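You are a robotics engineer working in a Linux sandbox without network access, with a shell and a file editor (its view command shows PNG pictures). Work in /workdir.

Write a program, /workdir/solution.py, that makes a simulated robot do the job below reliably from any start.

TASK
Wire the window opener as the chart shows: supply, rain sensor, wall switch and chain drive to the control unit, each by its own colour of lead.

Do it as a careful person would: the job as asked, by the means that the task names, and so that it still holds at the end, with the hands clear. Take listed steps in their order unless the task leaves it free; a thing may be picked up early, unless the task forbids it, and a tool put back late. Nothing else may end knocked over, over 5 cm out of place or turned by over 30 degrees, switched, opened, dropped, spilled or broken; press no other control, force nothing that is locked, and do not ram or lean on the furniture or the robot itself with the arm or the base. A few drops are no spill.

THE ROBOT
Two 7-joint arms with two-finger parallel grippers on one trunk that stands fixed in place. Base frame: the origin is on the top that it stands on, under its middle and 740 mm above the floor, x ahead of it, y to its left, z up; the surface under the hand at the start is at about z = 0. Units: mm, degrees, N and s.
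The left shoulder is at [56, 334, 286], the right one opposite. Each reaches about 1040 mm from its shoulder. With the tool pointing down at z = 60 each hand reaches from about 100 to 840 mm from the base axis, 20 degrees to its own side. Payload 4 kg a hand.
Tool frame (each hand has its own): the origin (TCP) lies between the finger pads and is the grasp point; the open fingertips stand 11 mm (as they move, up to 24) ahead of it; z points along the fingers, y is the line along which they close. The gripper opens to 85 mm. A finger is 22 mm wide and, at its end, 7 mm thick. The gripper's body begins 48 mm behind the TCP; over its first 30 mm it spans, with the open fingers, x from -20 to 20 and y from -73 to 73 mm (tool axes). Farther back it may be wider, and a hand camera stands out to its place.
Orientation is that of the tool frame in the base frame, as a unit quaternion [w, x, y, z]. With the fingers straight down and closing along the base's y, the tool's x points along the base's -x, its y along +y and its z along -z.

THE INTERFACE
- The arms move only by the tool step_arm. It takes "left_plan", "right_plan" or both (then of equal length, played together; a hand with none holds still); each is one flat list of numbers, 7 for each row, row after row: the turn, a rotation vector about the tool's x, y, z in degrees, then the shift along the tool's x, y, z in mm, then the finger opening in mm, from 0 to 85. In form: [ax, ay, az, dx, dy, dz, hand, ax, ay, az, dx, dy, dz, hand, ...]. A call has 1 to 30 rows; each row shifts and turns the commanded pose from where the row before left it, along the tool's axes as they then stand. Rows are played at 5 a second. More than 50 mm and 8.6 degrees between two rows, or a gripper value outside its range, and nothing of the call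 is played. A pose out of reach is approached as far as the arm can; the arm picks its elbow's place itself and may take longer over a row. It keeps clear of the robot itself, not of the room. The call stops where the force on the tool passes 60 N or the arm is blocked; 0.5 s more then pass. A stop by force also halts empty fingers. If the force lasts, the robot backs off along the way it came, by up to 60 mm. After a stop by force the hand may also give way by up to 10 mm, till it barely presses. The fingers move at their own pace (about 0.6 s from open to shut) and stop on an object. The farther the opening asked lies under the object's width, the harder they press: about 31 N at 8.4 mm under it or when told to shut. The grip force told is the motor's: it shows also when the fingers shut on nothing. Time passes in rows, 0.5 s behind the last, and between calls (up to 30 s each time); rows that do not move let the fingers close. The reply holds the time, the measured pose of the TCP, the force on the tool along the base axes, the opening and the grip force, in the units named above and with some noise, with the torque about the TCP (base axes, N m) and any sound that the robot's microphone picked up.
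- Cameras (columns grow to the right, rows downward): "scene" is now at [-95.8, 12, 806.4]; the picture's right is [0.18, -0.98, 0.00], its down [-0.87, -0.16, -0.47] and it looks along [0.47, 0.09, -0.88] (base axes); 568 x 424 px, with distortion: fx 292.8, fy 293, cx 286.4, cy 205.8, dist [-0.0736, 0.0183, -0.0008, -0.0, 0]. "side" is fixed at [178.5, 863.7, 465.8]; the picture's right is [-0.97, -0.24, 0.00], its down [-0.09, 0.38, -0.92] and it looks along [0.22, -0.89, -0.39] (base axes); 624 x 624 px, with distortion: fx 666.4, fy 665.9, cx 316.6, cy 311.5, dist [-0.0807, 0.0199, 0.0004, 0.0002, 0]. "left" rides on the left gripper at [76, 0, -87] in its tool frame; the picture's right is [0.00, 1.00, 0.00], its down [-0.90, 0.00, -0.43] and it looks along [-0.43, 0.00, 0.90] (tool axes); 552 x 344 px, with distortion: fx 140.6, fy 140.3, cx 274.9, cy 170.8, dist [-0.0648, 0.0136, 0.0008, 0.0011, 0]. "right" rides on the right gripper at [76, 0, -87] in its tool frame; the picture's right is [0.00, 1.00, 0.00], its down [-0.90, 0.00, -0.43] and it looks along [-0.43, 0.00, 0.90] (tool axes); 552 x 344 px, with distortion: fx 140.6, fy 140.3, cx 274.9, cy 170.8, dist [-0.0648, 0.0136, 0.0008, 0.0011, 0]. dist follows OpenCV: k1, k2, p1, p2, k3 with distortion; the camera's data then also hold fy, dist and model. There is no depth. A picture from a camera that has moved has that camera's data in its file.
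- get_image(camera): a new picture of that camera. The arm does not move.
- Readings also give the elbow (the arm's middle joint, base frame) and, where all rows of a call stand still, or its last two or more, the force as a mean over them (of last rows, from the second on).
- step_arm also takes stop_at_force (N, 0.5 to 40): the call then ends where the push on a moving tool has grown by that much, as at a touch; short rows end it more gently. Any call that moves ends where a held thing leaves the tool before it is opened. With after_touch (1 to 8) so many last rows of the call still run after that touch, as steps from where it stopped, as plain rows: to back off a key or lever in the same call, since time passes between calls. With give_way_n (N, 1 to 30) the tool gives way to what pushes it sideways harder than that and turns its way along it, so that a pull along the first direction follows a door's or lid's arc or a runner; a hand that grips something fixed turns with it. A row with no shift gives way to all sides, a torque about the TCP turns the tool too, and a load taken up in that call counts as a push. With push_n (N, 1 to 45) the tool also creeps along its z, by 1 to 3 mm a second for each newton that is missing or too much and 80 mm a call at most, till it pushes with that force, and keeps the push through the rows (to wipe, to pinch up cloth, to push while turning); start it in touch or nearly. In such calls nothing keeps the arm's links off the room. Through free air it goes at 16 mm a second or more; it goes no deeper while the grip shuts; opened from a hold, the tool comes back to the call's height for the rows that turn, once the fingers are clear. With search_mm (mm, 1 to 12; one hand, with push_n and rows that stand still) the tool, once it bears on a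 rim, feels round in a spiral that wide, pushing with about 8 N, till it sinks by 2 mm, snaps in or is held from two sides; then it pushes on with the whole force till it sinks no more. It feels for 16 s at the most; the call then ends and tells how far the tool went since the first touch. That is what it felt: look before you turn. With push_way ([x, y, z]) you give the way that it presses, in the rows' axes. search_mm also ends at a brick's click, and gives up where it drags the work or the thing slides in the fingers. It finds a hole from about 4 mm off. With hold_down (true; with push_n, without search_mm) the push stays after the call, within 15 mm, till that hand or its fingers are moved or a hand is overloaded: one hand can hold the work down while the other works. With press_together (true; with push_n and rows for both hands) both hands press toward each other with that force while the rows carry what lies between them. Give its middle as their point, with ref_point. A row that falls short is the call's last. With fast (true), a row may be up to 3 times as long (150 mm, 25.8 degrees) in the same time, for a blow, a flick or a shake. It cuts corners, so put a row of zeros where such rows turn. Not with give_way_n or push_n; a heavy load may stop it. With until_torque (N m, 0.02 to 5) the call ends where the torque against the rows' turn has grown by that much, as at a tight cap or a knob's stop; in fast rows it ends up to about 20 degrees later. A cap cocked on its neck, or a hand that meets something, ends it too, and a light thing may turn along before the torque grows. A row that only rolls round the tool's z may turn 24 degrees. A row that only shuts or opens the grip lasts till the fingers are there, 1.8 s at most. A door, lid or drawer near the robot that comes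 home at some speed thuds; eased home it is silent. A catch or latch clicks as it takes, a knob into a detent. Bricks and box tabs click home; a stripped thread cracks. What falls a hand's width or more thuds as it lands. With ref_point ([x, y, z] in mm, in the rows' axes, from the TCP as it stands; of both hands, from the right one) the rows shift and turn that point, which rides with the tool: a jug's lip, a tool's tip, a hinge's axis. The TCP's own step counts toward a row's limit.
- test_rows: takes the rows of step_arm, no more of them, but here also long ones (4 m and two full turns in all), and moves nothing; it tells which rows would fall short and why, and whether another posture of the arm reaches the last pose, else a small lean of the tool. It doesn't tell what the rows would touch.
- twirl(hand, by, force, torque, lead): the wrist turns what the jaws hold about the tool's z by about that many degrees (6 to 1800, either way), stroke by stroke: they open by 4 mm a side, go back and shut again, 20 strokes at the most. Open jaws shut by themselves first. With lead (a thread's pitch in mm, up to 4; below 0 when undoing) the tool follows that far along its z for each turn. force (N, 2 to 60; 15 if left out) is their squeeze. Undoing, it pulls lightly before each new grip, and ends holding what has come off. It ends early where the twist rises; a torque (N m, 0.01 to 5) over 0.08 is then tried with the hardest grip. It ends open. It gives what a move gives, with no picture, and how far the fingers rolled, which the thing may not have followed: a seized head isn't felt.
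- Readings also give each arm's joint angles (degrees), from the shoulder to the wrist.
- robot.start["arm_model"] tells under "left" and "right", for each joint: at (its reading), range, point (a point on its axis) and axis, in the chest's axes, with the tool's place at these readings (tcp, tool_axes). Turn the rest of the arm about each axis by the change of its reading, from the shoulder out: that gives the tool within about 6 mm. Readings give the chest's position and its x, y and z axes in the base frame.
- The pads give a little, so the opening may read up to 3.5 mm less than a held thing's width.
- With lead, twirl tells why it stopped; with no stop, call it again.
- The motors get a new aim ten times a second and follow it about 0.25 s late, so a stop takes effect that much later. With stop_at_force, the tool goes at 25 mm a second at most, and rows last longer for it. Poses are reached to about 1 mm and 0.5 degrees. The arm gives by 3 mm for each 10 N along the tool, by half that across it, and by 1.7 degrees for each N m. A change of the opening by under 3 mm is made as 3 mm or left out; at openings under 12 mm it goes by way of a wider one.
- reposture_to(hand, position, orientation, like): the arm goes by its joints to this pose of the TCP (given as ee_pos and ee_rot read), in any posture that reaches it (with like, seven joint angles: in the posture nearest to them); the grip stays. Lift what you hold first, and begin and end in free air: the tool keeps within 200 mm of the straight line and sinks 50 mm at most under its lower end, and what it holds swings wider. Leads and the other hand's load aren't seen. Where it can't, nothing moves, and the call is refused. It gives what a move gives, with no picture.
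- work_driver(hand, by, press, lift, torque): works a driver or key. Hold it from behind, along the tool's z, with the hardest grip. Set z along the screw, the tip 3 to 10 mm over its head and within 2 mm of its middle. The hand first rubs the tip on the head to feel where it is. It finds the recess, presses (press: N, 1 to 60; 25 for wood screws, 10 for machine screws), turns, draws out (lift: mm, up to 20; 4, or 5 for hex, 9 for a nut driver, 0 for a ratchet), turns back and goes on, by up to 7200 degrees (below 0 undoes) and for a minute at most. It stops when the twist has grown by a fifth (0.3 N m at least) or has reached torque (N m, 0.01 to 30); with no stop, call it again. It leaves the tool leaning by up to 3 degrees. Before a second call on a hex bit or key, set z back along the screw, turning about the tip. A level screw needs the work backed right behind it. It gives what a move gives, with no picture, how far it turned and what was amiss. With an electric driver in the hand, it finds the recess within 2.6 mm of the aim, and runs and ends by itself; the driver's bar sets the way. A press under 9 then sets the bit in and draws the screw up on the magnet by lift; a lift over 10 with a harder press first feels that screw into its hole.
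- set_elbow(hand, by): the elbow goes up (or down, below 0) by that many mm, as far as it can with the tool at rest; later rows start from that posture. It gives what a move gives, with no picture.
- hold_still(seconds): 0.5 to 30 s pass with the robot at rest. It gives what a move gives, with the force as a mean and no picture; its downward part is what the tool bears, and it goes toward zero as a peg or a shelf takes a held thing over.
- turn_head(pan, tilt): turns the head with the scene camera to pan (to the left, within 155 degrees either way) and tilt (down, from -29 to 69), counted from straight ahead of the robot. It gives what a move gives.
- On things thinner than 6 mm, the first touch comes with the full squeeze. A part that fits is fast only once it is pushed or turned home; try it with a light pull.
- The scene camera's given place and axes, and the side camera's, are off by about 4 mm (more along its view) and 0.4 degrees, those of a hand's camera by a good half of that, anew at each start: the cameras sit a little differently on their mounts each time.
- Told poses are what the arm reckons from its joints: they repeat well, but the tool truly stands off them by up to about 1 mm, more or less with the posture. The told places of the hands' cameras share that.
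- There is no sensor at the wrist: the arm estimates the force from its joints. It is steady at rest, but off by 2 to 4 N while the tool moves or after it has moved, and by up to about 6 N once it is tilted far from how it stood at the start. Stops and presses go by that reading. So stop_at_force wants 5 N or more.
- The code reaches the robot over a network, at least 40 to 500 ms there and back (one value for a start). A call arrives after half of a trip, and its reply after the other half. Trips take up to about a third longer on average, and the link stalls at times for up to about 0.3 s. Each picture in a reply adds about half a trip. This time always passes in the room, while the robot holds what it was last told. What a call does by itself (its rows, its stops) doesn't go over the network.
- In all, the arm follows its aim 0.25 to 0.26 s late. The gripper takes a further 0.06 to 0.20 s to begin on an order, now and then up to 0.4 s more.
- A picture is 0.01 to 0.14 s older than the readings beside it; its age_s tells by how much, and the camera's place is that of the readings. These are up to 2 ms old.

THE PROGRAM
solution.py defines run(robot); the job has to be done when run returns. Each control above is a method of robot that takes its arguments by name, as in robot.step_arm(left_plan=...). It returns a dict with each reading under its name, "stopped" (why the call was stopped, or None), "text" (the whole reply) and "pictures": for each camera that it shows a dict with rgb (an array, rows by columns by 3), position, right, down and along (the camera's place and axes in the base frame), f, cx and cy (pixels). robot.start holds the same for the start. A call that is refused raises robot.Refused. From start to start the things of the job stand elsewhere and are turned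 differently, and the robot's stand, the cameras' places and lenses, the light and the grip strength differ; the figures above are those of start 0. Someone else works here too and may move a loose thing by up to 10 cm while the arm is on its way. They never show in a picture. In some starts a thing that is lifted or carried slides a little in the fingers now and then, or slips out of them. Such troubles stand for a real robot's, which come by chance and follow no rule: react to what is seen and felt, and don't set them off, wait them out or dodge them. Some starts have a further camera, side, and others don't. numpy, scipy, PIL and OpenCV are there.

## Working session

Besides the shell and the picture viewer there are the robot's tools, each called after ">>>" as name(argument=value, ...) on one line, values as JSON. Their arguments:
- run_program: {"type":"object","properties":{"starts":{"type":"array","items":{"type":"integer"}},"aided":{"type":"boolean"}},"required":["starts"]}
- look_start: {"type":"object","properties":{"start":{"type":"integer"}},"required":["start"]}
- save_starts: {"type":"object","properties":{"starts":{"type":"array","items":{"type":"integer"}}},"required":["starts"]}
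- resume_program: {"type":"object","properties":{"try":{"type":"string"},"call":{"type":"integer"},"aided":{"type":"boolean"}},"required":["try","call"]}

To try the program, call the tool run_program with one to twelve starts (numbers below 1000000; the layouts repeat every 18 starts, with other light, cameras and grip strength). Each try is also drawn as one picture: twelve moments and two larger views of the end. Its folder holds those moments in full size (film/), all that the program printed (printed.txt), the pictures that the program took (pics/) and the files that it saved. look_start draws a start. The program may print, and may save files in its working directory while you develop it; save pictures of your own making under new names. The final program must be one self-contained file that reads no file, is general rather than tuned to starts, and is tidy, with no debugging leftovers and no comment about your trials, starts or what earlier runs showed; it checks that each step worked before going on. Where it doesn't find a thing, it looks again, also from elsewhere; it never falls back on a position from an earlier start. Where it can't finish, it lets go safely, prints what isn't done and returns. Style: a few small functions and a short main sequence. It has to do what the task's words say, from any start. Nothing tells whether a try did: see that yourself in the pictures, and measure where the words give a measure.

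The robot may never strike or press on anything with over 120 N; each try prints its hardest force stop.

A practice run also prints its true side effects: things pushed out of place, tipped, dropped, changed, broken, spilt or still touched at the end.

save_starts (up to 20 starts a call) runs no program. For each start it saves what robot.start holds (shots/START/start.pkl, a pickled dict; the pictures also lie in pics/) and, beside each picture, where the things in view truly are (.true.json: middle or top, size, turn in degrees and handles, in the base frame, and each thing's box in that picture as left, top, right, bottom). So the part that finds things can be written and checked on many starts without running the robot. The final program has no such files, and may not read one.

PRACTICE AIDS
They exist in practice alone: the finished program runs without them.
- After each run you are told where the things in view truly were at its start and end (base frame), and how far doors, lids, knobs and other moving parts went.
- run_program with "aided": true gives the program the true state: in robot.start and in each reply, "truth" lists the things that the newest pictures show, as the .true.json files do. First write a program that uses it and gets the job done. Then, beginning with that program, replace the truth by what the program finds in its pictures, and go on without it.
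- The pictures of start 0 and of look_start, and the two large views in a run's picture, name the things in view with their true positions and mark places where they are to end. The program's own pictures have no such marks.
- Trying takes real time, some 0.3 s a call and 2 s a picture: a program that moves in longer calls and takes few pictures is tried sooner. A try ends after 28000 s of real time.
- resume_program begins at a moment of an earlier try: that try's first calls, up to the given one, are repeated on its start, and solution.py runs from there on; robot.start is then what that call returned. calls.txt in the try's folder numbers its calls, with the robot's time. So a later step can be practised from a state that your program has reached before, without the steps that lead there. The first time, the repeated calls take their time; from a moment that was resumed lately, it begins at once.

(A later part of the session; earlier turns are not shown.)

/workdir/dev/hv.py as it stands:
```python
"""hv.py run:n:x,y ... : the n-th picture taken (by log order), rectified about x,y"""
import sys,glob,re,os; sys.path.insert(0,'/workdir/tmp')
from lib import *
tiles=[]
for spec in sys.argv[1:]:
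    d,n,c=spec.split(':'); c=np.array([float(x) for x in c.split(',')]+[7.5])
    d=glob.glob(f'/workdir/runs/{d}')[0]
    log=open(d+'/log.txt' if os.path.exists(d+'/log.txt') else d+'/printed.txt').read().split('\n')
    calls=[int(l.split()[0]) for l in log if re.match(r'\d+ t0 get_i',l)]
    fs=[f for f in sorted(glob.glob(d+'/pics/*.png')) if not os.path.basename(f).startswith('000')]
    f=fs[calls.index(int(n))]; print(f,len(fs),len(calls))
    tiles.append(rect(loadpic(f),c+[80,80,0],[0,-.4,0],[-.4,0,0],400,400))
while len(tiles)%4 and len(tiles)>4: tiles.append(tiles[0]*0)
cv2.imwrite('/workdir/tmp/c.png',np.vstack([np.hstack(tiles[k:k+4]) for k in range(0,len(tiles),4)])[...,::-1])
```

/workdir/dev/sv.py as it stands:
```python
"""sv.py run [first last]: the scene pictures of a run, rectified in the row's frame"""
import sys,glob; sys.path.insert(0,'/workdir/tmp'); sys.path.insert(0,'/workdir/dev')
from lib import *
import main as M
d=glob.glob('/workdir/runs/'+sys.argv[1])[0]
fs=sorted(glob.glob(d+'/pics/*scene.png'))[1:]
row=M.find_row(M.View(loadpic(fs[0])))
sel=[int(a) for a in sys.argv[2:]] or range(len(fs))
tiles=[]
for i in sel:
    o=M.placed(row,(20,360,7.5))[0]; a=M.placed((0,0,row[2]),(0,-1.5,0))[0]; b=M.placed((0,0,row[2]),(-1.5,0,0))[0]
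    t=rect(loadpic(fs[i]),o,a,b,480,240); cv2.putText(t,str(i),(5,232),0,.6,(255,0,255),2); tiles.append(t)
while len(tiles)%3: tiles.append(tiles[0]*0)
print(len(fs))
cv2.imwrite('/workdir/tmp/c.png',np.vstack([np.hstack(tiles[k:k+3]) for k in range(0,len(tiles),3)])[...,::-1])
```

```bash
cd /workdir/dev; python3 sm.py '012_*' | cut -c1-190
```

```text
== 012_start0
     ([439.9 64.9 -0. ],[2.5 0.4 -1. -0.3 0.1 -0.1],17)
     ([439.3 64.6 -0.1],[-0.6 -0.8 -4.3 0. 0. -0. ],17)
  53 supply l [-188    6 -120] -4,0,r0,t12,o24 in[ 3  0 19] mv1 g14.8/14.8 F21 snap press
  77 POWER  r [-215   89  -85] -4,180,r0,t-12,o24 in[-2  0 19] mv1 g14.8/14.8 F10 snap press
 100 rain s l [-33 167 -91] -4,0,r20,t-12,o24 in[ 8  1 24] mv1 g16.3/16.3 F3 lay
 116 rain s l [-134  170  -86] -4,0,r-8,t12,o24 in[ 7  1 22] mv1 g15.2/15.2 F20 snap press
 141 wall s r [-104   -7  122] -4,0,r0,t12,o24 in[ 7  1 20] mv1 g14.8/14.8 F2 lay
 157 wall s r [-63  16 112] -4,0,r-8,t12,o24 in[ 8  0 22] mv1 g14.8/14.8 F2 lay
 173  
 174 RAIN   r [-78 138 -42] -4,0,r0,t12,o24 in[ 7  0 20] mv1 g15.2/14.8 F16 snap press
 198 wall s r [-81 -40 124] -4,0,r0,t12,o24 in[ 7  0 20] mv1 g15.2/14.8 F20 snap press
 222 SWITCH l [-128  -93   75] -4,0,r0,t12,o24 in[ 6  0 21] mv1 g14.8/14.8 F14 snap press
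 245 chain  r [-214 -114  -77] -8,0,r0,t12,o24 in[-2 -1 19] mv4 g15.2/0.0 F41 drawn press press <chain drive: the plug did not snap in>
 285 chain  r [-260 -108  118] -4,0,r0,t12,o24 in[ 6  1 20] mv1 g14.8/15.2 F12 snap press
 309 MOTOR  r [ -47 -263 -162] 16,180,r0,t12,o24 in[18  0 18] mv1 g15.2/15.2 F3 lay
 326 MOTOR  l [ -84 -263 -148] 0,0,r0,t12,o24 in[-1  1 15] mv26 g15.2/14.8 F49 press snap press
 371  
== 012_start11
     ([439.2 14.9 0. ],[-3.2 2.3 1.9 -0.1 -0.3 0. ],15)
     ([439.6 16.3 0.2],[0.9 2.1 -4. -0. 0.1 -0. ],16)
  53 supply l [-221   69 -102] -4,0,r-8,t12,o24 in[ 4 -1 21] mv1 g15.2/15.2 F14 snap press
  78 rain s l [-66 113 -69] -4,0,r0,t12,o24 in[ 6 -1 20] mv1 g14.8/14.8 F1 lay
  95 rain s l [-116   95  -66] -4,0,r0,t12,o24 in[ 6  0 22] mv1 g14.8/14.8 F3 lay
 112  
 113 POWER  r [-191   70  -76] -4,0,r0,t12,o24 in[ 5  0 22] mv2 g14.8/15.2 F24 snap press
 138 rain s l [-142   53  -66] -4,0,r0,t12,o24 in[ 7 -1 22] mv2 g14.8/14.8 F15 snap press
 164 RAIN   l [-45 182 -26] -26,0,r0,t0,o24 in[44  0 18] mv2 g3.2/3.2 F2 SCAN drawn lay
 211 RAIN   l [-85  24 -52] -4,0,r0,t12,o24 in[ 7  0 20] mv1 g14.8/14.8 F18 snap press
 237 wall s r [-86 -59 116] -4,0,r0,t12,o24 in[ 6 -1 20] mv2 g14.8/14.8 F20 snap press
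 262 SWITCH r [-123 -107   92] -4,0,r0,t12,o24 in[ 5  0 21] mv1 g14.8/14.8 F25 snap press
 288 chain  r [-236   -9  117] -4,0,r0,t12,o24 in[ 4 -1 20] mv2 g14.8/14.8 F21 snap press
 314 MOTOR  l [-262  -71   94] -4,180,r0,t-12,o24 in[-5  0 20] mv1 g15.2/15.2 F12 snap press
 337  
== 012_start15
     ([439.8 63.7 -0.1],[1.1 1.1 0.9 -0.2 -0.1 -0.2],16)
     ([439.3 64.8 0. ],[-0.6 1.1 -3.6 0.2 -0. -0.1],14)
  53 supply r [-225   65  -89] -4,180,r0,t-12,o24 in[-4  0 20] mv1 g14.8/15.1 F20 snap press
  83 rain s l [-94  84 -70] -4,0,r0,t12,o24 in[ 5  0 20] mv1 g15.1/14.8 F2 lay
  99  <POWER: the plug is not where it was seen>
 104 POWER  r [-273   64  -91] -4,180,r0,t-12,o24 in[-4  0 20] mv1 g14.8/15.1 F20 snap press
 129 rain s l [-78 169 -58] 0,0,r0,t12,o24 in[3 1 6] mv2 g15.1/14.8 F39 drawn snap search lay <rain sensor: the plug did not snap in>
 159 rain s l [-98  36 -38] -4,0,r0,t12,o24 in[ 6  0 20] mv11 g14.8/14.8 F21 lay <rain sensor: the hand did not get to its pose>
 183 rain s l [-53 149   0] -4,0,r0,t12,o24 in[ 9 -1 16] mv8 g15.1/15.1 F43 lay <rain sensor: the hand did not get to its pose>
 207 rain s l [-29 144 -13] -4,0,r0,t12,o24 <rain sensor: the fingers came down on something>
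 219 rain s l [-30 144 -13] -4,0,r0,t12,o21 <rain sensor: the fingers came down on something>
 231 rain s l [-29 145 -12] -16,0,r0,t12,o24 SCAN <rain sensor: the fingers came down on something>
 266 rain s l [-29 145 -12] 8,0,r0,t12,o24 SCAN <rain sensor: the fingers came down on something>
 302 rain s l [-30 144 -13] -26,0,r0,t12,o24 in[30 -1 20] mv1 g8.1/8.1 F2 SCAN lay
 343 rain s l [-93  15 -46] -4,0,r0,t12,o24 in[ 7 -1 15] mv8 g14.8/14.8 F35 lay <rain sensor: the hand did not get to its pose>
 367 rain s l [-31 153   4] -26,0,r0,t12,o21 in[30  0 20] mv53 g8.1/8.1 F3 SCAN drawn lay
 407 rain s l [-113   16  -49] -4,0,r0,t12,o24 in[ 5 -1 16] mv6 g15.1/14.8 F38 lay <rain sensor: the hand did not get to its pose>
 431 rain s l [-38 151  -2] -26,0,r0,t12,o24 in[28 -2 21] mv1 g8.1/8.1 F3 SCAN drawn lay
 472 rain s l [-102   17  -46] -4,0,r0,t12,o24 in[ 7 -1 16] mv9 g15.1/15.1 F35 lay <rain sensor: the hand did not get to its pose>
 496 rain s l [-37 148   1] -8,0,r0,t12,o21 SCAN <rain sensor: the fingers came down on something>
 532 rain s l [-39 148   0] -8,0,r0,t12,o21 SCAN <rain sensor: the fingers came down on something>
 569 rain s l [-38 148   1] -26,0,r0,t12,o24 in[29 -1 20] mv1 g8.1/8.1 F2 SCAN drawn lay
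 609 RAIN   l [-114   24  -46] -4,0,r0,t12,o24 in[ 5 -1 15] mv8 g15.1/0.0 F25 search press press <RAIN: the plug did not snap in>
 649 RAIN   l [-24  10 -31] -4,0,r8,t12,o24 in[ 7  0 20] mv1 g15.1/14.8 F7 search lay <RAIN: the plug did not snap in>
 674 RAIN   l [-99  26 -41] -4,0,r0,t12,o24 in[ 7  0 15] mv1 g15.1/14.8 F5 search lay <RAIN: the plug did not snap in>
 698 RAIN   l [-97 -20 -54] -4,0,r0,t12,o24 in[ 7  0 16] mv1 g15.1/14.8 F8 search lay <RAIN: the plug did not snap in>
 721 RAIN   l [-100   27  -36] -4,0,r0,t12,o24 in[ 8  0 15] mv1 g14.8/14.8 F9 search lay <RAIN: the plug did not snap in>
 747 RAIN   l [-91 -21 -52] -4,0,r0,t12,o24 in[ 6  0 17] mv2 g14.8/14.8 F6 search lay <RAIN: the plug did not snap in>
 772 RAIN   l [-98  27 -35] -4,0,r0,t12,o24 in[ 6 -1 15] mv1 g15.1/14.8 F6 search lay <RAIN: the plug did not snap in>
 796 RAIN   l [-99 -21 -52] -4,0,r0,t12,o24 in[ 6  0 16] mv1 g15.1/14.8 F8 search lay <RAIN: the plug did not snap in>
 819 RAIN   l [-99  27 -32] -4,0,r0,t12,o24 in[ 6 -1 16] mv10 g14.8/0.0 F27 search press press <RAIN: the plug did not snap in>
 859 RAIN   l [-22  31 -19] -16,0,r8,t12,o24 in[21 -2 12] mv1 g15.1/15.1 F3 SCAN drawn lay
 901 RAIN   l [-91  24 -37] -4,0,r0,t12,o24 in[ 6  0 15] mv1 g15.1/14.8 F7 search lay <RAIN: the plug did not snap in>
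 924 RAIN   l [-96 -20 -51] -4,0,r0,t12,o24 in[ 6  0 16] mv1 g14.8/14.8 F6 search lay <RAIN: the plug did not snap in>
 952 RAIN   l [-99  27 -32] -4,0,r0,t12,o24 in[ 7  0 16] mv1 g15.1/14.8 F6 search lay <RAIN: the plug did not snap in>
 975 RAIN   l [-99 -21 -52] -4,0,r0,t12,o24 in[ 6  0 18] mv1 g15.1/14.8 F6 search lay <RAIN: the plug did not snap in>
1003 RAIN   l [-101   28  -33] -4,0,r0,t12,o24 in[ 8  0 15] mv1 g14.8/14.8 F8 search lay <RAIN: the plug did not snap in>
1028 RAIN   l [-93 -22 -49] -4,0,r0,t12,o24 in[ 6 -1 18] mv13 g15.1/0.0 F42 search press press <RAIN: the plug did not snap in>
1071 wall s r [ -38 -201   84] -4,0,r-16,t12,o24 in[ 7  0 26] mv1 g15.1/15.1 F5 lay
1087 wall s r [-116 -165   94] -4,0,r0,t12,o24 in[ 4  0 23] mv1 g15.1/14.8 F26 drawn snap press
1114  <SWITCH: the plug is not where it was seen>
1125  <SWITCH: the plug is not where it was seen>
1137  <SWITCH: the plug is not where it was seen>
1148  <SWITCH: the plug is not where it was seen>
1159  <SWITCH: the plug is not where it was seen>
1170  <SWITCH: the plug is not where it was seen>
1181  <SWITCH: the plug is not where it was seen>
1192  <SWITCH: the plug is not where it was seen>
1203  <SWITCH: the plug is not where it was seen>
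1214  <SWITCH: the plug is not where it was seen>
1225  <SWITCH: the plug is not where it was seen>
1236  <SWITCH: the plug is not where it was seen>
1247  <SWITCH: the plug is not where it was seen>
1258  <SWITCH: the plug is not where it was seen>
1269  <SWITCH: the plug is not where it was seen>
1280  <SWITCH: the plug is not where it was seen>
1291 chain  r [-154    2  116] -4,0,r0,t12,o24 in[ 5  0 20] mv1 g14.8/14.8 F11 snap
1310 MOTOR  r [-168 -135   79] -4,0,r0,t12,o24 in[ 4  0 20] mv1 g14.8/14.8 F16 snap press
1334  <not done: the blue lead is not plugged into rain sensor> <not done: the blue lead is not plugged into RAIN> <not done: the yellow lead is not plugged into SWITCH>
== 012_start4
     ([438.5 -35.6 0.1],[-1.6 1.1 2.8 0.2 0.3 -0.5],13)
     ([439.5 -34.3 0.1],[-0.1 -0.8 -1.8 0.1 0.2 -0.1],17)
  53 supply l [-184   16  -66] -4,0,r0,t12,o24 in[ 5 -3 21] mv2 g15.2/14.7 F17 snap press
  77 rain s l [-120  144 -124] -4,0,r0,t12,o24 in[ 5 -1 20] mv1 g14.7/14.7 F4 lay
  93 rain s l [ -80  117 -122] -4,0,r0,t12,o24 in[ 6  0 21] mv1 g14.7/14.7 F3 lay
 109  
 110 POWER  l [-226   -1  -86] -4,0,r0,t12,o24 in[ 4 -2 20] mv2 g14.7/14.7 F18 snap press
 134 rain s l [ -95  158 -129] -4,0,r0,t12,o24 in[ 6  0 21] mv3 g14.7/14.7 F16 snap press
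 159 RAIN   l [-155  159 -108] -4,0,r0,t12,o24 in[ 7 -2 21] mv2 g14.7/14.7 F18 drawn snap press
 187 wall s r [ -48 -108   66] -8,0,r0,t22,o24 in[10  0 25] mv1 g14.7/14.7 F16 snap press
 213 SWITCH r [-92 -90  71] -4,0,r0,t12,o24 in[ 5  0 20] mv1 g15.2/14.7 F13 snap press
 237 chain  r [-253  -25  140] -4,0,r0,t12,o24 in[ 3 -1 19] mv1 g15.2/14.7 F10 snap press
 262 MOTOR  r [-243  -90  126] -4,0,r8,t12,o24 in[ 4  0 23] mv1 g14.7/14.7 F15 snap press
 284  
== 012_start9
     ([439.6 15.3 0. ],[-0.3 -0.1 1.5 -0. 0. 0.1],15)
     ([439.6 14.9 -0. ],[2.7 1.2 0.1 -0. 0. -0.2],17)
  53 supply l [-187  -18 -118] -4,0,r0,t12,o24 in[ 4  0 19] mv1 g14.8/14.8 F19 snap press
  78 rain s l [-87  42 -76] -4,0,r0,t12,o24 in[ 7  0 20] mv1 g14.8/14.8 F6 lay
  94 rain s l [-40  60 -85] -4,0,r16,t12,o24 in[ 8  0 26] mv1 g15.7/15.7 F3 lay
 110  
 111 POWER  l [-209   22 -126] -4,0,r0,t12,o24 in[ 4  0 21] mv2 g15.1/14.8 F19 search snap press
 137 rain s l [ -96   31 -107] -4,0,r0,t12,o24 <rain sensor: the fingers came down on something>
 149 rain s l [ -96   31 -106] 16,0,r0,t12,o24 <rain sensor: the fingers came down on something>
 163 rain s l [-76  28 -88] -4,0,r0,t12,o24 <rain sensor: the fingers came down on something>
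 175 rain s l [-75  28 -89] -50,0,r0,t12,o24 g2.0/1.7 F6 drawn lay
 192 rain s l [-55  38 -84] 16,0,r8,t12,o24 SCAN <rain sensor: the fingers came down on something>
 230 rain s l [-94 247 102] 0,0,r0,t12,o21 in[26 85 -5] mv54 g2.3/2.3 F7 SCAN lay
 277 rain s l [-49 121 -82] -4,0,r8,t12,o24 in[ 7  0 21] mv1 g15.1/14.8 F14 snap press
 303  <RAIN: the plug is not where it was seen>
 308 RAIN   l [-85  74 -73] 16,0,r0,t12,o24 in[-28   0  14] mv1 g3.2/3.2 F2 lay
 324 RAIN   l [-104   52  -87] -4,0,r0,t12,o24 in[ 7 -1 20] mv1 g15.1/14.8 F20 snap press
 351 wall s r [ -58 -113   75] -4,0,r0,t12,o24 in[ 5  0 21] mv1 g14.8/14.8 F3 search snap
 376 SWITCH r [-104  -99   64] -4,0,r0,t12,o24 in[ 7  0 20] mv1 g15.1/15.1 F28 snap press
 403 chain  l [-158 -167   66] -4,0,r0,t12,o24 <chain drive: the fingers came down on something>
 415 chain  l [-158 -166   63] -38,0,r0,t12,o24 in[36  0 28] mv2 g3.2/3.2 F2 drawn lay
 432 chain  l [-128 -212   59] -4,0,r0,t12,o24 in[ 3 -1 19] mv1 g15.1/14.8 F15 snap press
 454 MOTOR  l [-200 -142   60] 0,0,r0,t12,o24 in[-1  0 20] mv1 g14.8/14.8 F18 snap press
 481  
```

```bash
cd /workdir/dev; python3 sv.py 012_start15 0 1 2 3 4 5 6 7 8 9 10 11 12 13 14
```

```text
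58
```

View /workdir/tmp/c.png

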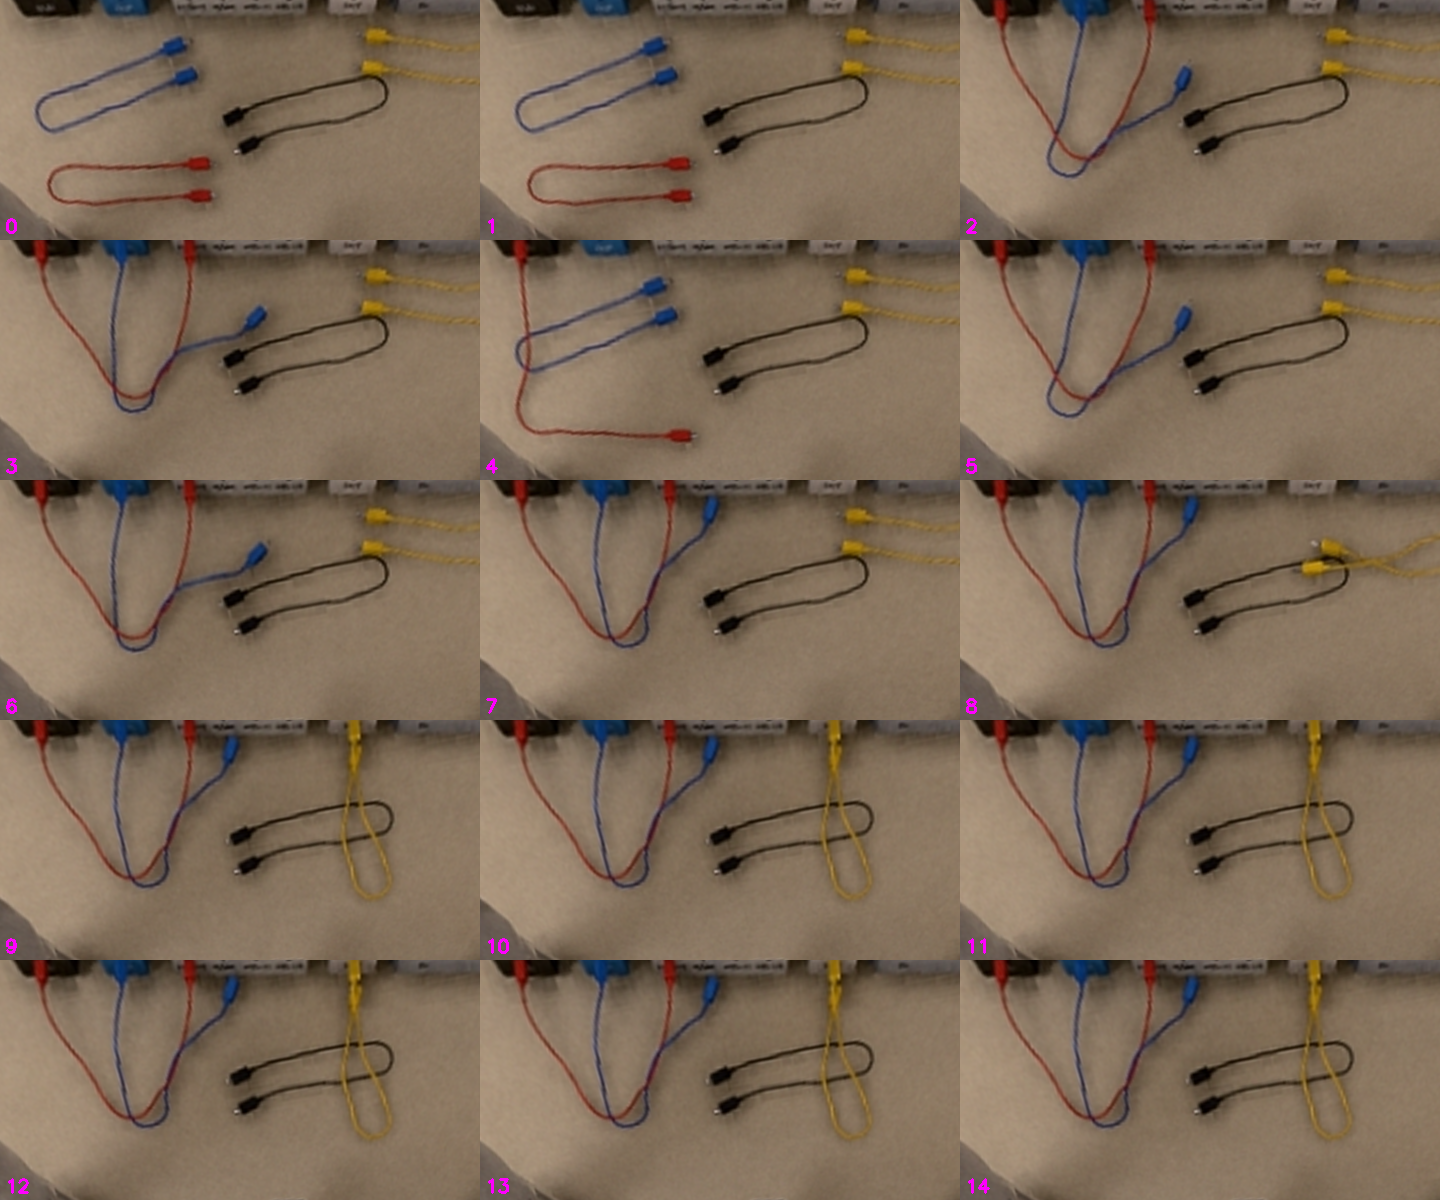

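```bash
cd /workdir/dev; sed -i "s#fs=sorted(glob.glob(d+'/pics/\*scene.png'))\[1:\]#fs=sorted(glob.glob(d+'/pics/*scene.png'),key=lambda f:int(f.split('/')[-1].split('_')[0]))[1:]#" sv.py; sed -i "s#sorted(glob.glob(d+'/pics/\*.png'))#sorted(glob.glob(d+'/pics/*.png'),key=lambda f:int(f.split('/')[-1].split('_')[0]))#" hv.py; python3 sv.py 012_start15 1 2 3 4 5 6 7 8 9 10 11 12; awk '/^83 t/,/^184 t/' ../runs/012_start15/log.txt | cut -c1-230
```

```text
58
83 t0 get_i scene red[167, 129, 8] red[425, 350, 38] blu[346, 146, 8] blu[391, 163, 8] yel[355, -128, 8] yel[403, -133, 8] bla[242, 56, 8] bla[284, 79, 8]
# find_plugs (.,.,[441. 72. -0.9]) -> ([-272.9 59.4 -90.4] q1.07)
# find_plugs (.,.,[441. 72. -0.9]) -> ([-47.6 97.9 -64.1] q0.98,[-92.4 80.8 -66. ] q0.96)
# find_plugs (.,.,[441. 72. -0.9]) -> ([-81.6 -195.4 85.2] q0.96,[-33.1 -201.7 82.2] q0.93)
# find_plugs (.,.,[441. 72. -0.9]) -> ([-197.8 -11.6 115.9] q1.13,[-157.4 12.6 118.4] q1.04)
# open_sockets () -> (POWER,rain sensor,RAIN,wall switch,SWITCH,chain drive,MOTOR)
# plan ((left,right),[-92.4 80.8 -66. ],rain sensor) -> (left,G(-4,0,r0,t12,o24,d19.7))
84 t180 step_ l n13 [334.6 175.2 134.5 -66. 0.2 12.2] F[1 2 0] g30.0
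85 t181 step_ l n1 [334.8 175.6 134.9 -65.9 0.3 12.3] F[0 2 1] g30.0
86 t0 get_i left
# find_plugs (.,.,[439.8 63.7 -0.1],[-92.4 80.8 -66. ],(130,130)) -> ([-48.3 100.7 -68.6] q1.27,[-93.8 84.1 -69.9] q1.21)
# clutter 16:0/0 8:0/0 0:0/0 -4:0/0 -8:0/0 -16:0/0 -26:0/0 -38:0/0 -50:0/0
# inspect (left,G(-4,0,r0,t12,o24,d19.7),[-92.4 80.8 -66. ],blue) -> ([-93.8 84.1 -69.9],.)
# plan ((left),[-93.8 84.1 -69.9],rain sensor,.) -> (left,G(-4,0,r0,t12,o24,d19.7))
87 t183 step_ l n1 [342.5 155.7 119.4 -70.4 -0. 11.7] F[0 2 1] g24.1
88 t184 step_ l n1 [343.6 155.7 119.7 -70.4 -0.1 11.6] F[-1 1 1] g24.1
89 t185 step_ l n4 [343.2 155.2 66.4 -69.8 0.2 12.3] F[0 -1 2] g24.1
90 t186 step_ l n1 [343.2 155.2 66.8 -69.9 0.2 12.2] F[0 0 2] g24.1
91 t191 step_ l n21 [342.8 155.1 26.4 -69.9 -0.2 12.1] F[-1 0 2] g24.1 stop_at_force
92 t193 step_ l n2 [343.9 155.2 26.4 -69.9 -0.3 12.2] F[-1 1 2] g15.1 in[4.7 -0.2 19.8]
93 t196 step_ l n7 [343.8 155.2 81.8 -69.9 -0.3 12.2] F[1 1 -1] g15.1 in[5.5 0.1 20.4] stop_at_force
# pick (left,G(-4,0,r0,t12,o24,d19.7),[-93.8 84.1 -69.9]) -> G(-4,0,r0,t12,o24,d19.3)
# free_spot (left,G(-4,0,r0,t12,o24,d19.3),[-92.4 80.8 -66. ],[-137.4 170.8 -66. ],rain sensor) -> [359.4 241.9 26.4 -66. 0. 12. ]
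94 t201 step_ l n8 [358.8 241.8 66.1 -66. 0.3 12. ] F[0 0 0] g14.8 in[5.2 0.7 20.6] stop_at_force
95 t204 step_ l n14 [359.2 242.2 41.6 -66. 0.3 12. ] F[0 0 2] g14.8 in[5. -0. 20.1] stop_at_force stopped in row 11 (left): force
96 t205 step_ l n2 [359.3 242.2 41.6 -66. -0.2 11.9] F[1 0 1] g37.5
97 t207 step_ l n5 [359. 241.2 135.5 -66. 0.1 11.8] F[-1 0 -1] g37.5
98 t210 step_ l n13 [412.8 478. 429.4 21.9 0.1 -0.1] F[1 1 -1] g37.5 j[-32 10 -12 73 2 97 -1]
99 t0 get_i scene red[167, 129, 8] red[425, 350, 38] blu[363, 234, 22] blu[370, 215, 8] yel[355, -128, 8] yel[403, -133, 8] bla[242, 56, 8] bla[284, 79, 8]
# find_plugs (.,.,[441. 72. -0.9]) -> ([-272.9 59.4 -90.4] q1.07)
# find_plugs (.,.,[441. 72. -0.9]) -> ([-70.1 176. 84.6] q0.94)
# find_plugs (.,.,[441. 72. -0.9]) -> ([-81.6 -195.4 85.2] q0.97,[-33.7 -201.6 84.6] q0.93)
# find_plugs (.,.,[441. 72. -0.9]) -> ([-198.1 -11.7 117.8] q1.09,[-157.3 12.2 118.4] q1.08)
# open_sockets () -> (POWER,rain sensor,RAIN,wall switch,SWITCH,chain drive,MOTOR)
# plan ((left,right),[-47.6 97.9 -64.1],rain sensor) -> (left,G(-4,0,r0,t12,o24,d19.7))
100 t215 step_ l n13 [377.8 190.9 135.5 -64.4 0.1 12. ] F[1 1 1] g37.5
101 t216 step_ l n1 [378. 191.3 135.8 -64.1 0.1 12. ] F[1 1 1] g37.5
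102 t0 get_i left
# find_plugs (.,.,[439.8 63.7 -0.1],[-47.6 97.9 -64.1],(130,130)) -> ()
103 t220 step_ l n13 [412.9 479.4 429.3 22.3 -0.4 -0.1] F[0 0 0] g37.5 j[-32 10 -11 73 2 97 -1]
POWER: the plug is not where it was seen
104 t0 get_i scene red[167, 129, 8] red[425, 350, 38] blu[363, 234, 22] blu[370, 215, 8] yel[355, -128, 8] yel[403, -133, 8] bla[242, 56, 8] bla[284, 79, 8]
# find_plugs (.,.,[441. 72. -0.9]) -> ([-272.9 59.1 -90.4] q1.08)
# find_plugs (.,.,[441. 72. -0.9]) -> ([-70.2 176. 87.1] q0.95)
# find_plugs (.,.,[441. 72. -0.9]) -> ([-81.6 -195.6 85.2] q0.96,[-33.5 -201.5 83.4] q0.92)
# find_plugs (.,.,[441. 72. -0.9]) -> ([-198.1 -11.7 117.8] q1.13,[-157.4 12.4 118.4] q1.07)
# open_sockets () -> (POWER,rain sensor,RAIN,wall switch,SWITCH,chain drive,MOTOR)
# plan ((left,right),[-272.9 59.1 -90.4],POWER) -> (right,G(-4,180,r0,t-12,o24,d19.7))
105 t225 step_ r n18 [165.3 97.3 133. 89.7 0.1 -12.2] F[0 0 0] g23.5
106 t226 step_ r n1 [165.3 97.2 133.6 89.7 -0. -12.2] F[0 0 -1] g23.5
107 t0 get_i right
# find_plugs (.,.,[439.3 64.8 0. ],[-272.9 59.1 -90.4],(130,130)) -> ([-273.2 63.9 -91.3] q1.35)
# clutter 16:0/0 8:0/0 0:0/0 -4:0/0 -8:0/0 -16:0/0 -26:0/0 -38:0/0 -50:0/0
# inspect (right,G(-4,180,r0,t-12,o24,d19.7),[-272.9 59.1 -90.4],red) -> ([-273.2 63.9 -91.3],.)
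# plan ((right),[-273.2 63.9 -91.3],POWER,.) -> (right,G(-4,180,r0,t-12,o24,d19.7))
108 t227 step_ r n2 [166.7 137.5 119.8 88.7 0.1 -12.3] F[0 -1 0] g23.5
109 t228 step_ r n1 [166.7 137.3 120.1 88.7 0.1 -12.3] F[-1 -1 0] g23.5
110 t230 step_ r n4 [166.6 136.6 66.5 88.7 0.2 -11.7] F[0 0 0] g23.5
111 t231 step_ r n1 [166.5 136.8 66.9 88.7 0.2 -11.7] F[0 0 0] g23.5
112 t236 step_ r n21 [166.3 137.3 25.8 88.6 -0.3 -11.5] F[-1 0 2] g24.1 stop_at_force
113 t237 step_ r n2 [166.1 137.5 26.2 88.7 -0.4 -12.1] F[-2 0 0] g14.8 in[-4.5 -0. 19.6]
114 t240 step_ r n7 [166.5 137.2 81.6 88.7 -0.4 -12.1] F[0 0 -1] g14.8 in[-4.1 -0.4 19.9] stop_at_force
# pick (right,G(-4,180,r0,t-12,o24,d19.7),[-273.2 63.9 -91.3]) -> G(-4,180,r0,t-12,o24,d19.1)
115 t249 step_ r n18 [382.4 137.7 80.1 180. 0. -11.8] F[-2 0 0] g15.1 in[-4.7 0.3 19.5] stop_at_force
116 t251 step_ r n3 [381.8 136.4 57.2 -180. -0.2 -12.3] F[-1 -1 1] g15.1 in[-4.1 0.5 19.5]
117 t252 step_ r n3 [402.9 136.8 56.4 -179.9 -0.1 -11.8] F[-2 0 0] g15.1 in[-4.2 0.1 19.7]
118 t253 step_ r n1 [403. 136.7 56.7 -179.9 -0.1 -11.9] F[-3 0 0] g15.1 in[-4. 0.2 20. ]
119 t258 step_ r n19 [411.1 137. 56.6 -179.8 0.1 -11.7] F[-1 0 -1] g15.1 in[-4. 0. 19.8] stop_at_force stopped in row 19 (right): force
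120 t260 step_ r n5 [411.1 137. 56.6 -179.7 0.1 -11.8] F[-8 -2 2] g15.1 in[-3.9 0. 19.8]
121 t261 step_ r n5 [411.2 137.3 56.5 179.7 -0.1 -11.9] F[-13 -3 3] g15.1 in[-3.8 -0.3 19.7]
122 t263 step_ r n5 [411.9 136.7 56.7 -179.8 0. -11.6] F[-18 -4 4] g15.1 in[-4.2 0.3 19.9]
123 t265 step_ r n5 [412.7 137.1 56.7 -179.9 0.1 -11.4] F[-20 -4 4] g15.1 in[-4.5 -0.1 20. ]
124 t267 step_ r n5 [416.3 136.7 56.5 -179.8 -0.1 -12. ] F[-20 -3 0] g15.1 in[-4.6 0.2 19.9] heard: snap
125 t268 step_ r n3 [416.2 136.6 56.3 -179.7 -0.3 -12.5] F[-9 0 -1] g15.1 in[-4.6 0.3 19.8]
# press (right,[417.3 136.8 56.7 180. 0. -12. ],[1. 0. 0.],[-2.6 0. -0.5]) -> None
# insert (right,G(-4,180,r0,t-12,o24,d19.1),POWER) -> None
126 t270 step_ r n2 [416.2 136.6 56.4 -179.7 -0.3 -12.5] F[-2 -2 1] g23.5
127 t271 step_ r n4 [420.6 134.6 137.3 179.7 -0.5 -13.4] F[0 -1 0] g23.5
128 t278 step_ r n29 [413.3 -476.2 432.2 -22.5 0.1 -0.1] F[0 0 0] g23.5 j[-34 10 -14 72 2 98 -2]
129 t0 get_i scene red[425, 137, 38] red[425, 350, 38] blu[363, 234, 22] blu[370, 215, 8] yel[355, -128, 8] yel[403, -133, 8] bla[242, 56, 8] bla[284, 79, 8]
# find_plugs (.,.,[441. 72. -0.9]) -> ()
# find_plugs (.,.,[441. 72. -0.9]) -> ([-69.6 176.3 87.1] q0.93)
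# find_plugs (.,.,[441. 72. -0.9]) -> ([-81.6 -195.4 85.2] q0.98,[-33.7 -201.6 84.6] q0.93)
# find_plugs (.,.,[441. 72. -0.9]) -> ([-198.1 -11.7 117.8] q1.09,[-156.8 12.1 118.4] q1.07)
# open_sockets () -> (rain sensor,RAIN,wall switch,SWITCH,chain drive,MOTOR)
# plan ((left,right),[-69.6 176.3 87.1],rain sensor) -> (left,G(-4,0,r0,t12,o24,d19.7))
130 t282 step_ l n11 [366.5 206.2 134. 86.8 -0.1 12.4] F[2 2 2] g37.5
131 t283 step_ l n1 [366.6 206.3 134.2 86.8 -0.1 12.3] F[2 2 1] g37.5
132 t0 get_i left
# find_plugs (.,.,[439.8 63.7 -0.1],[-69.6 176.3 87.1],(130,130)) -> ([-78. 169.1 -58. ] q1.14)
# clutter 16:5/15 8:0/0 0:0/0 -4:0/0 -8:0/0 -16:0/9 -26:15/15 -38:16/16 -50:16/16
# inspect (left,G(-4,0,r0,t12,o24,d19.7),[-69.6 176.3 87.1],blue) -> ([-78. 169.1 -58. ],.)
# plan ((left),[-78. 169.1 -58. ],rain sensor,.) -> (left,G(0,0,r0,t12,o24,d19.7))
133 t288 step_ l n21 [360.5 235.8 120.3 -58.2 -0.2 12.1] F[0 0 1] g23.5
134 t289 step_ l n1 [360.5 235.7 120.1 -58. -0.3 12.1] F[0 0 0] g23.5
135 t291 step_ l n4 [359.7 236.4 66.7 -58. -0.2 12.2] F[0 2 1] g23.5
136 t292 step_ l n1 [359.4 237.4 66.8 -58. -0.3 12.1] F[0 1 1] g23.5
137 t293 step_ l n1 [360.4 236.4 66.6 -58.4 0.3 11.9] F[1 1 0] g23.5
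138 t294 step_ l n1 [360.3 236.2 66.4 -58.4 0.2 11.9] F[1 0 1] g23.5
139 t298 step_ l n20 [360.3 235.9 27.2 -57.9 0.2 12. ] F[0 0 1] g23.5 stop_at_force
140 t300 step_ l n2 [360.3 235.9 27.4 -57.9 0.2 12. ] F[1 0 2] g15.1 in[3. 0.7 6.2]
141 t303 step_ l n7 [359.8 235.9 82.9 -57.9 0.2 12. ] F[1 0 0] g15.1 in[3.2 0.2 6.7] stop_at_force
# covered
# pick (left,G(0,0,r0,t12,o24,d19.7),[-78. 169.1 -58. ]) -> G(0,0,r0,t12,o24,d20.3)
142 t305 step_ l n9 [382.5 233.7 82.8 -0.4 -0.3 11.9] F[0 0 0] g15.1 in[3.2 -0.4 6.6] stop_at_force
143 t306 step_ l n3 [383.2 233.9 58.2 0. 0.2 12. ] F[1 0 1] g15.1 in[2.4 -1.1 6.9]
144 t308 step_ l n2 [396.3 234.7 57.7 -0.1 0. 11.3] F[-11 0 4] g15.1 in[2.5 -0.3 6.3]
145 t309 step_ l n1 [396.3 234.7 57.5 -0.1 0. 11.3] F[-11 1 4] g15.1 in[2.6 -0.3 6.1]
146 t310 step_ l n1 [397.2 234.7 56.6 -0.2 0.1 11.2] F[-19 1 5] g15.1 in[2.6 -0.3 6.2]
147 t310 step_ l n1 [397.2 234.7 56.6 -0.2 0.1 11.2] F[-19 1 5] g15.1 in[2.6 -0.3 6.2]
148 t312 step_ l n1 [402.1 234.2 57.2 0.2 0.4 11.4] F[-19 1 2] g14.8 in[2.6 -0.7 6.9] heard: snap
149 t313 step_ l n1 [402.1 234.2 57.2 0.2 0.4 11.4] F[-19 1 3] g14.8 in[2.8 -0.7 5.9]
150 t315 step_ l n22 [402.4 234.3 57.5 -0.1 0.2 10.9] F[0 1 0] g14.8 in[2.5 -0.7 6.1] stop_at_force stopped in row 8 (left): force
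151 t332 step_ l n5 [403.2 236.2 59. -1.7 -2.6 9.6] F[-8 1 3] g15.1 in[2.8 -0.2 6.5] push_n,search_mm,push_way the left tool went since the first touch: [0.7, 1.8, 1.4]
152 t336 step_ l n12 [397.7 235.4 60.7 -1.1 -3.1 13.1] F[37 5 -12] g15.1 in[2.9 -1. 6.5]
# free_spot (left,G(0,0,r0,t12,o24,d20.3),[-69.6 176.3 87.1],[-110 170 0],rain sensor) -> [325.6 98.8 27.4 -0.1 0. 12. ]
153 t343 step_ l n13 [298.4 100.7 68.3 -1.1 0.2 9.1] F[1 2 0] g14.8 in[3.5 -1.4 6.9] stop_at_force
154 t348 step_ l n17 [326.2 98.4 27.3 0.1 0.1 11.8] F[0 0 0] g14.8 in[3.6 -0.6 6.2] stop_at_force
155 t349 step_ l n2 [326.2 98.4 27.2 0.1 0.1 11.7] F[1 0 1] g38.4
156 t351 step_ l n6 [325.6 98.1 136.3 0.1 -0. 11.7] F[2 1 -1] g38.4
157 t355 step_ l n13 [412.7 477.2 430.6 21.8 0.1 0. ] F[0 1 0] g38.4 j[21 13 59 75 -11 98 14]
158 t358 repos l n0 [412.9 477.7 430.2 22.3 -0.3 -0.2] F[0 1 -1] g38.4 j[-21 10 2 73 -1 97 1]
rain sensor: the plug did not snap in
159 t0 get_i scene red[425, 137, 38] red[425, 350, 38] blu[342, 99, 8] blu[426, 235, 38] yel[355, -128, 8] yel[403, -133, 8] bla[242, 56, 8] bla[284, 79, 8]
# find_plugs (.,.,[441. 72. -0.9]) -> ()
# find_plugs (.,.,[441. 72. -0.9]) -> ([-93. 30.7 -32.9] q0.84)
# find_plugs (.,.,[441. 72. -0.9]) -> ([-81.6 -195.4 85.2] q0.97,[-33.7 -201.6 83.4] q0.93)
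# find_plugs (.,.,[441. 72. -0.9]) -> ([-197.9 -11.7 117.1] q1.14,[-156. 12.2 114.6] q1.05)
# open_sockets () -> (rain sensor,RAIN,wall switch,SWITCH,chain drive,MOTOR)
# plan ((left,right),[-93. 30.7 -32.9],rain sensor) -> (left,G(-4,0,r0,t12,o24,d19.7))
160 t363 step_ l n12 [317.6 116.6 132.5 -33.3 0.4 11.6] F[0 1 1] g38.4
161 t364 step_ l n1 [316.8 115.4 132.7 -33.3 0.4 11.6] F[2 0 1] g38.4
162 t0 get_i left
# find_plugs (.,.,[439.8 63.7 -0.1],[-93. 30.7 -32.9],(130,130)) -> ([-98.4 35.8 -38.1] q1.18)
# clutter 16:0/0 8:0/0 0:0/0 -4:0/0 -8:0/0 -16:0/0 -26:0/0 -38:0/0 -50:0/0
# inspect (left,G(-4,0,r0,t12,o24,d19.7),[-93. 30.7 -32.9],blue) -> ([-98.4 35.8 -38.1],.)
# plan ((left),[-98.4 35.8 -38.1],rain sensor,.) -> (left,G(-4,0,r0,t12,o24,d19.7))
163 t366 step_ l n1 [334.9 104.6 119.5 -38.1 -0.2 12.2] F[0 1 1] g24.4
164 t367 step_ l n1 [334.9 104.6 119.6 -38.1 -0.2 12.2] F[0 2 1] g24.4
165 t369 step_ l n4 [334.5 104.7 67. -38. 0. 11.8] F[0 1 2] g24.4
166 t370 step_ l n1 [334.7 104.7 67.5 -38. 0. 11.8] F[0 1 2] g24.4
167 t375 step_ l n21 [334.9 104.7 26.6 -38.5 0.5 12.1] F[0 1 1] g24.4 stop_at_force
168 t376 step_ l n2 [335. 104.7 26.7 -38.5 0.5 12.1] F[0 0 1] g14.8 in[5.7 -0.4 20.3]
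169 t379 step_ l n7 [335.2 105.4 82. -38.5 0.5 12.1] F[1 0 -1] g14.8 in[5.3 -0.5 20.6] stop_at_force
# pick (left,G(-4,0,r0,t12,o24,d19.7),[-98.4 35.8 -38.1]) -> G(-4,0,r0,t12,o24,d19.6)
170 t385 step_ l n12 [378.7 233.7 80.7 -0.2 -0.1 11.9] F[0 -2 -1] g14.8 in[6.2 -0.4 20.4] stop_at_force
171 t387 step_ l n3 [379.5 233.1 65.7 0.1 -0.2 12.7] F[-3 1 21] g14.8 in[5.1 -1. 20.3]
172 t388 step_ l n3 [392.9 234.1 51.8 -0.4 0.2 10.7] F[-10 0 13] g14.8 in[-2.7 -0.9 9.5]
173 t389 step_ l n1 [392.9 234.2 51.8 -0.4 0.2 10.8] F[-10 0 13] g14.8 in[-2.7 -0.8 9.5]
174 t390 step_ l n1 [394.9 234. 54.3 0. 0.1 11.3] F[-15 -2 7] g14.8 in[-2.9 -1. 9.9]
175 t391 step_ l n1 [395. 234. 54.5 0. 0.1 11.3] F[-15 -2 8] g14.8 in[-2.8 -1. 9.1]
176 t392 step_ l n1 [395.3 234.1 54.8 -0.2 0.3 11.1] F[-19 -2 4] g14.8 in[-3.2 -0.9 9.4]
177 t393 step_ l n1 [395.5 234.3 54.9 -0.2 0.3 11.1] F[-19 -3 4] g14.8 in[-2.4 -0.7 9.6]
# free_spot (left,G(-4,0,r0,t12,o24,d19.6),[-93. 30.7 -32.9],[-110 170 0],rain sensor) -> [367. 218.8 26.7 -0.1 0. 12. ]
178 t395 step_ l n3 [379.4 218.3 68.5 0.2 -0.4 14. ] F[3 1 0] g14.8 in[-2.9 -0.8 10.1] stop_at_force
179 t399 step_ l n15 [370.2 217.5 33.4 0.2 -0.3 12.4] F[4 1 5] g14.8 in[-2.2 -0.5 9.1] stop_at_force stopped in row 15 (left): force
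180 t402 step_ l n2 [370.5 217.7 34.5 0.2 -0.1 12.3] F[0 0 0] g37.5
181 t404 step_ l n6 [369.6 217.6 133.1 0.2 -0.3 12.3] F[1 1 -2] g37.5
182 t406 step_ l n10 [413.1 477.3 430. 21.9 -0. 0.2] F[0 1 -1] g37.5 j[-14 9 11 74 -2 97 3]
rain sensor: the hand did not get to its pose
183 t0 get_i scene red[425, 137, 38] red[425, 350, 38] blu[389, 213, 14] blu[427, 236, 38] yel[355, -128, 8] yel[403, -133, 8] bla[242, 56, 8] bla[284, 79, 8]
# find_plugs (.,.,[441. 72. -0.9]) -> ()
# find_plugs (.,.,[441. 72. -0.9]) -> ([-43. 150.8 8.3] q1.05)
# find_plugs (.,.,[441. 72. -0.9]) -> ([-81.7 -195.3 84.6] q0.96,[-33.4 -201.6 82.8] q0.92)
# find_plugs (.,.,[441. 72. -0.9]) -> ([-198.1 -11.7 117.8] q1.13,[-157.4 12.8 118.4] q1.05)
# open_sockets () -> (rain sensor,RAIN,wall switch,SWITCH,chain drive,MOTOR)
# plan ((left,right),[-43. 150.8 8.3],rain sensor) -> (left,G(-4,0,r0,t12,o24,d19.7))
184 t410 step_ l n11 [362. 209.2 134.4 8.2 0.2 11.8] F[1 2 0] g37.5
```

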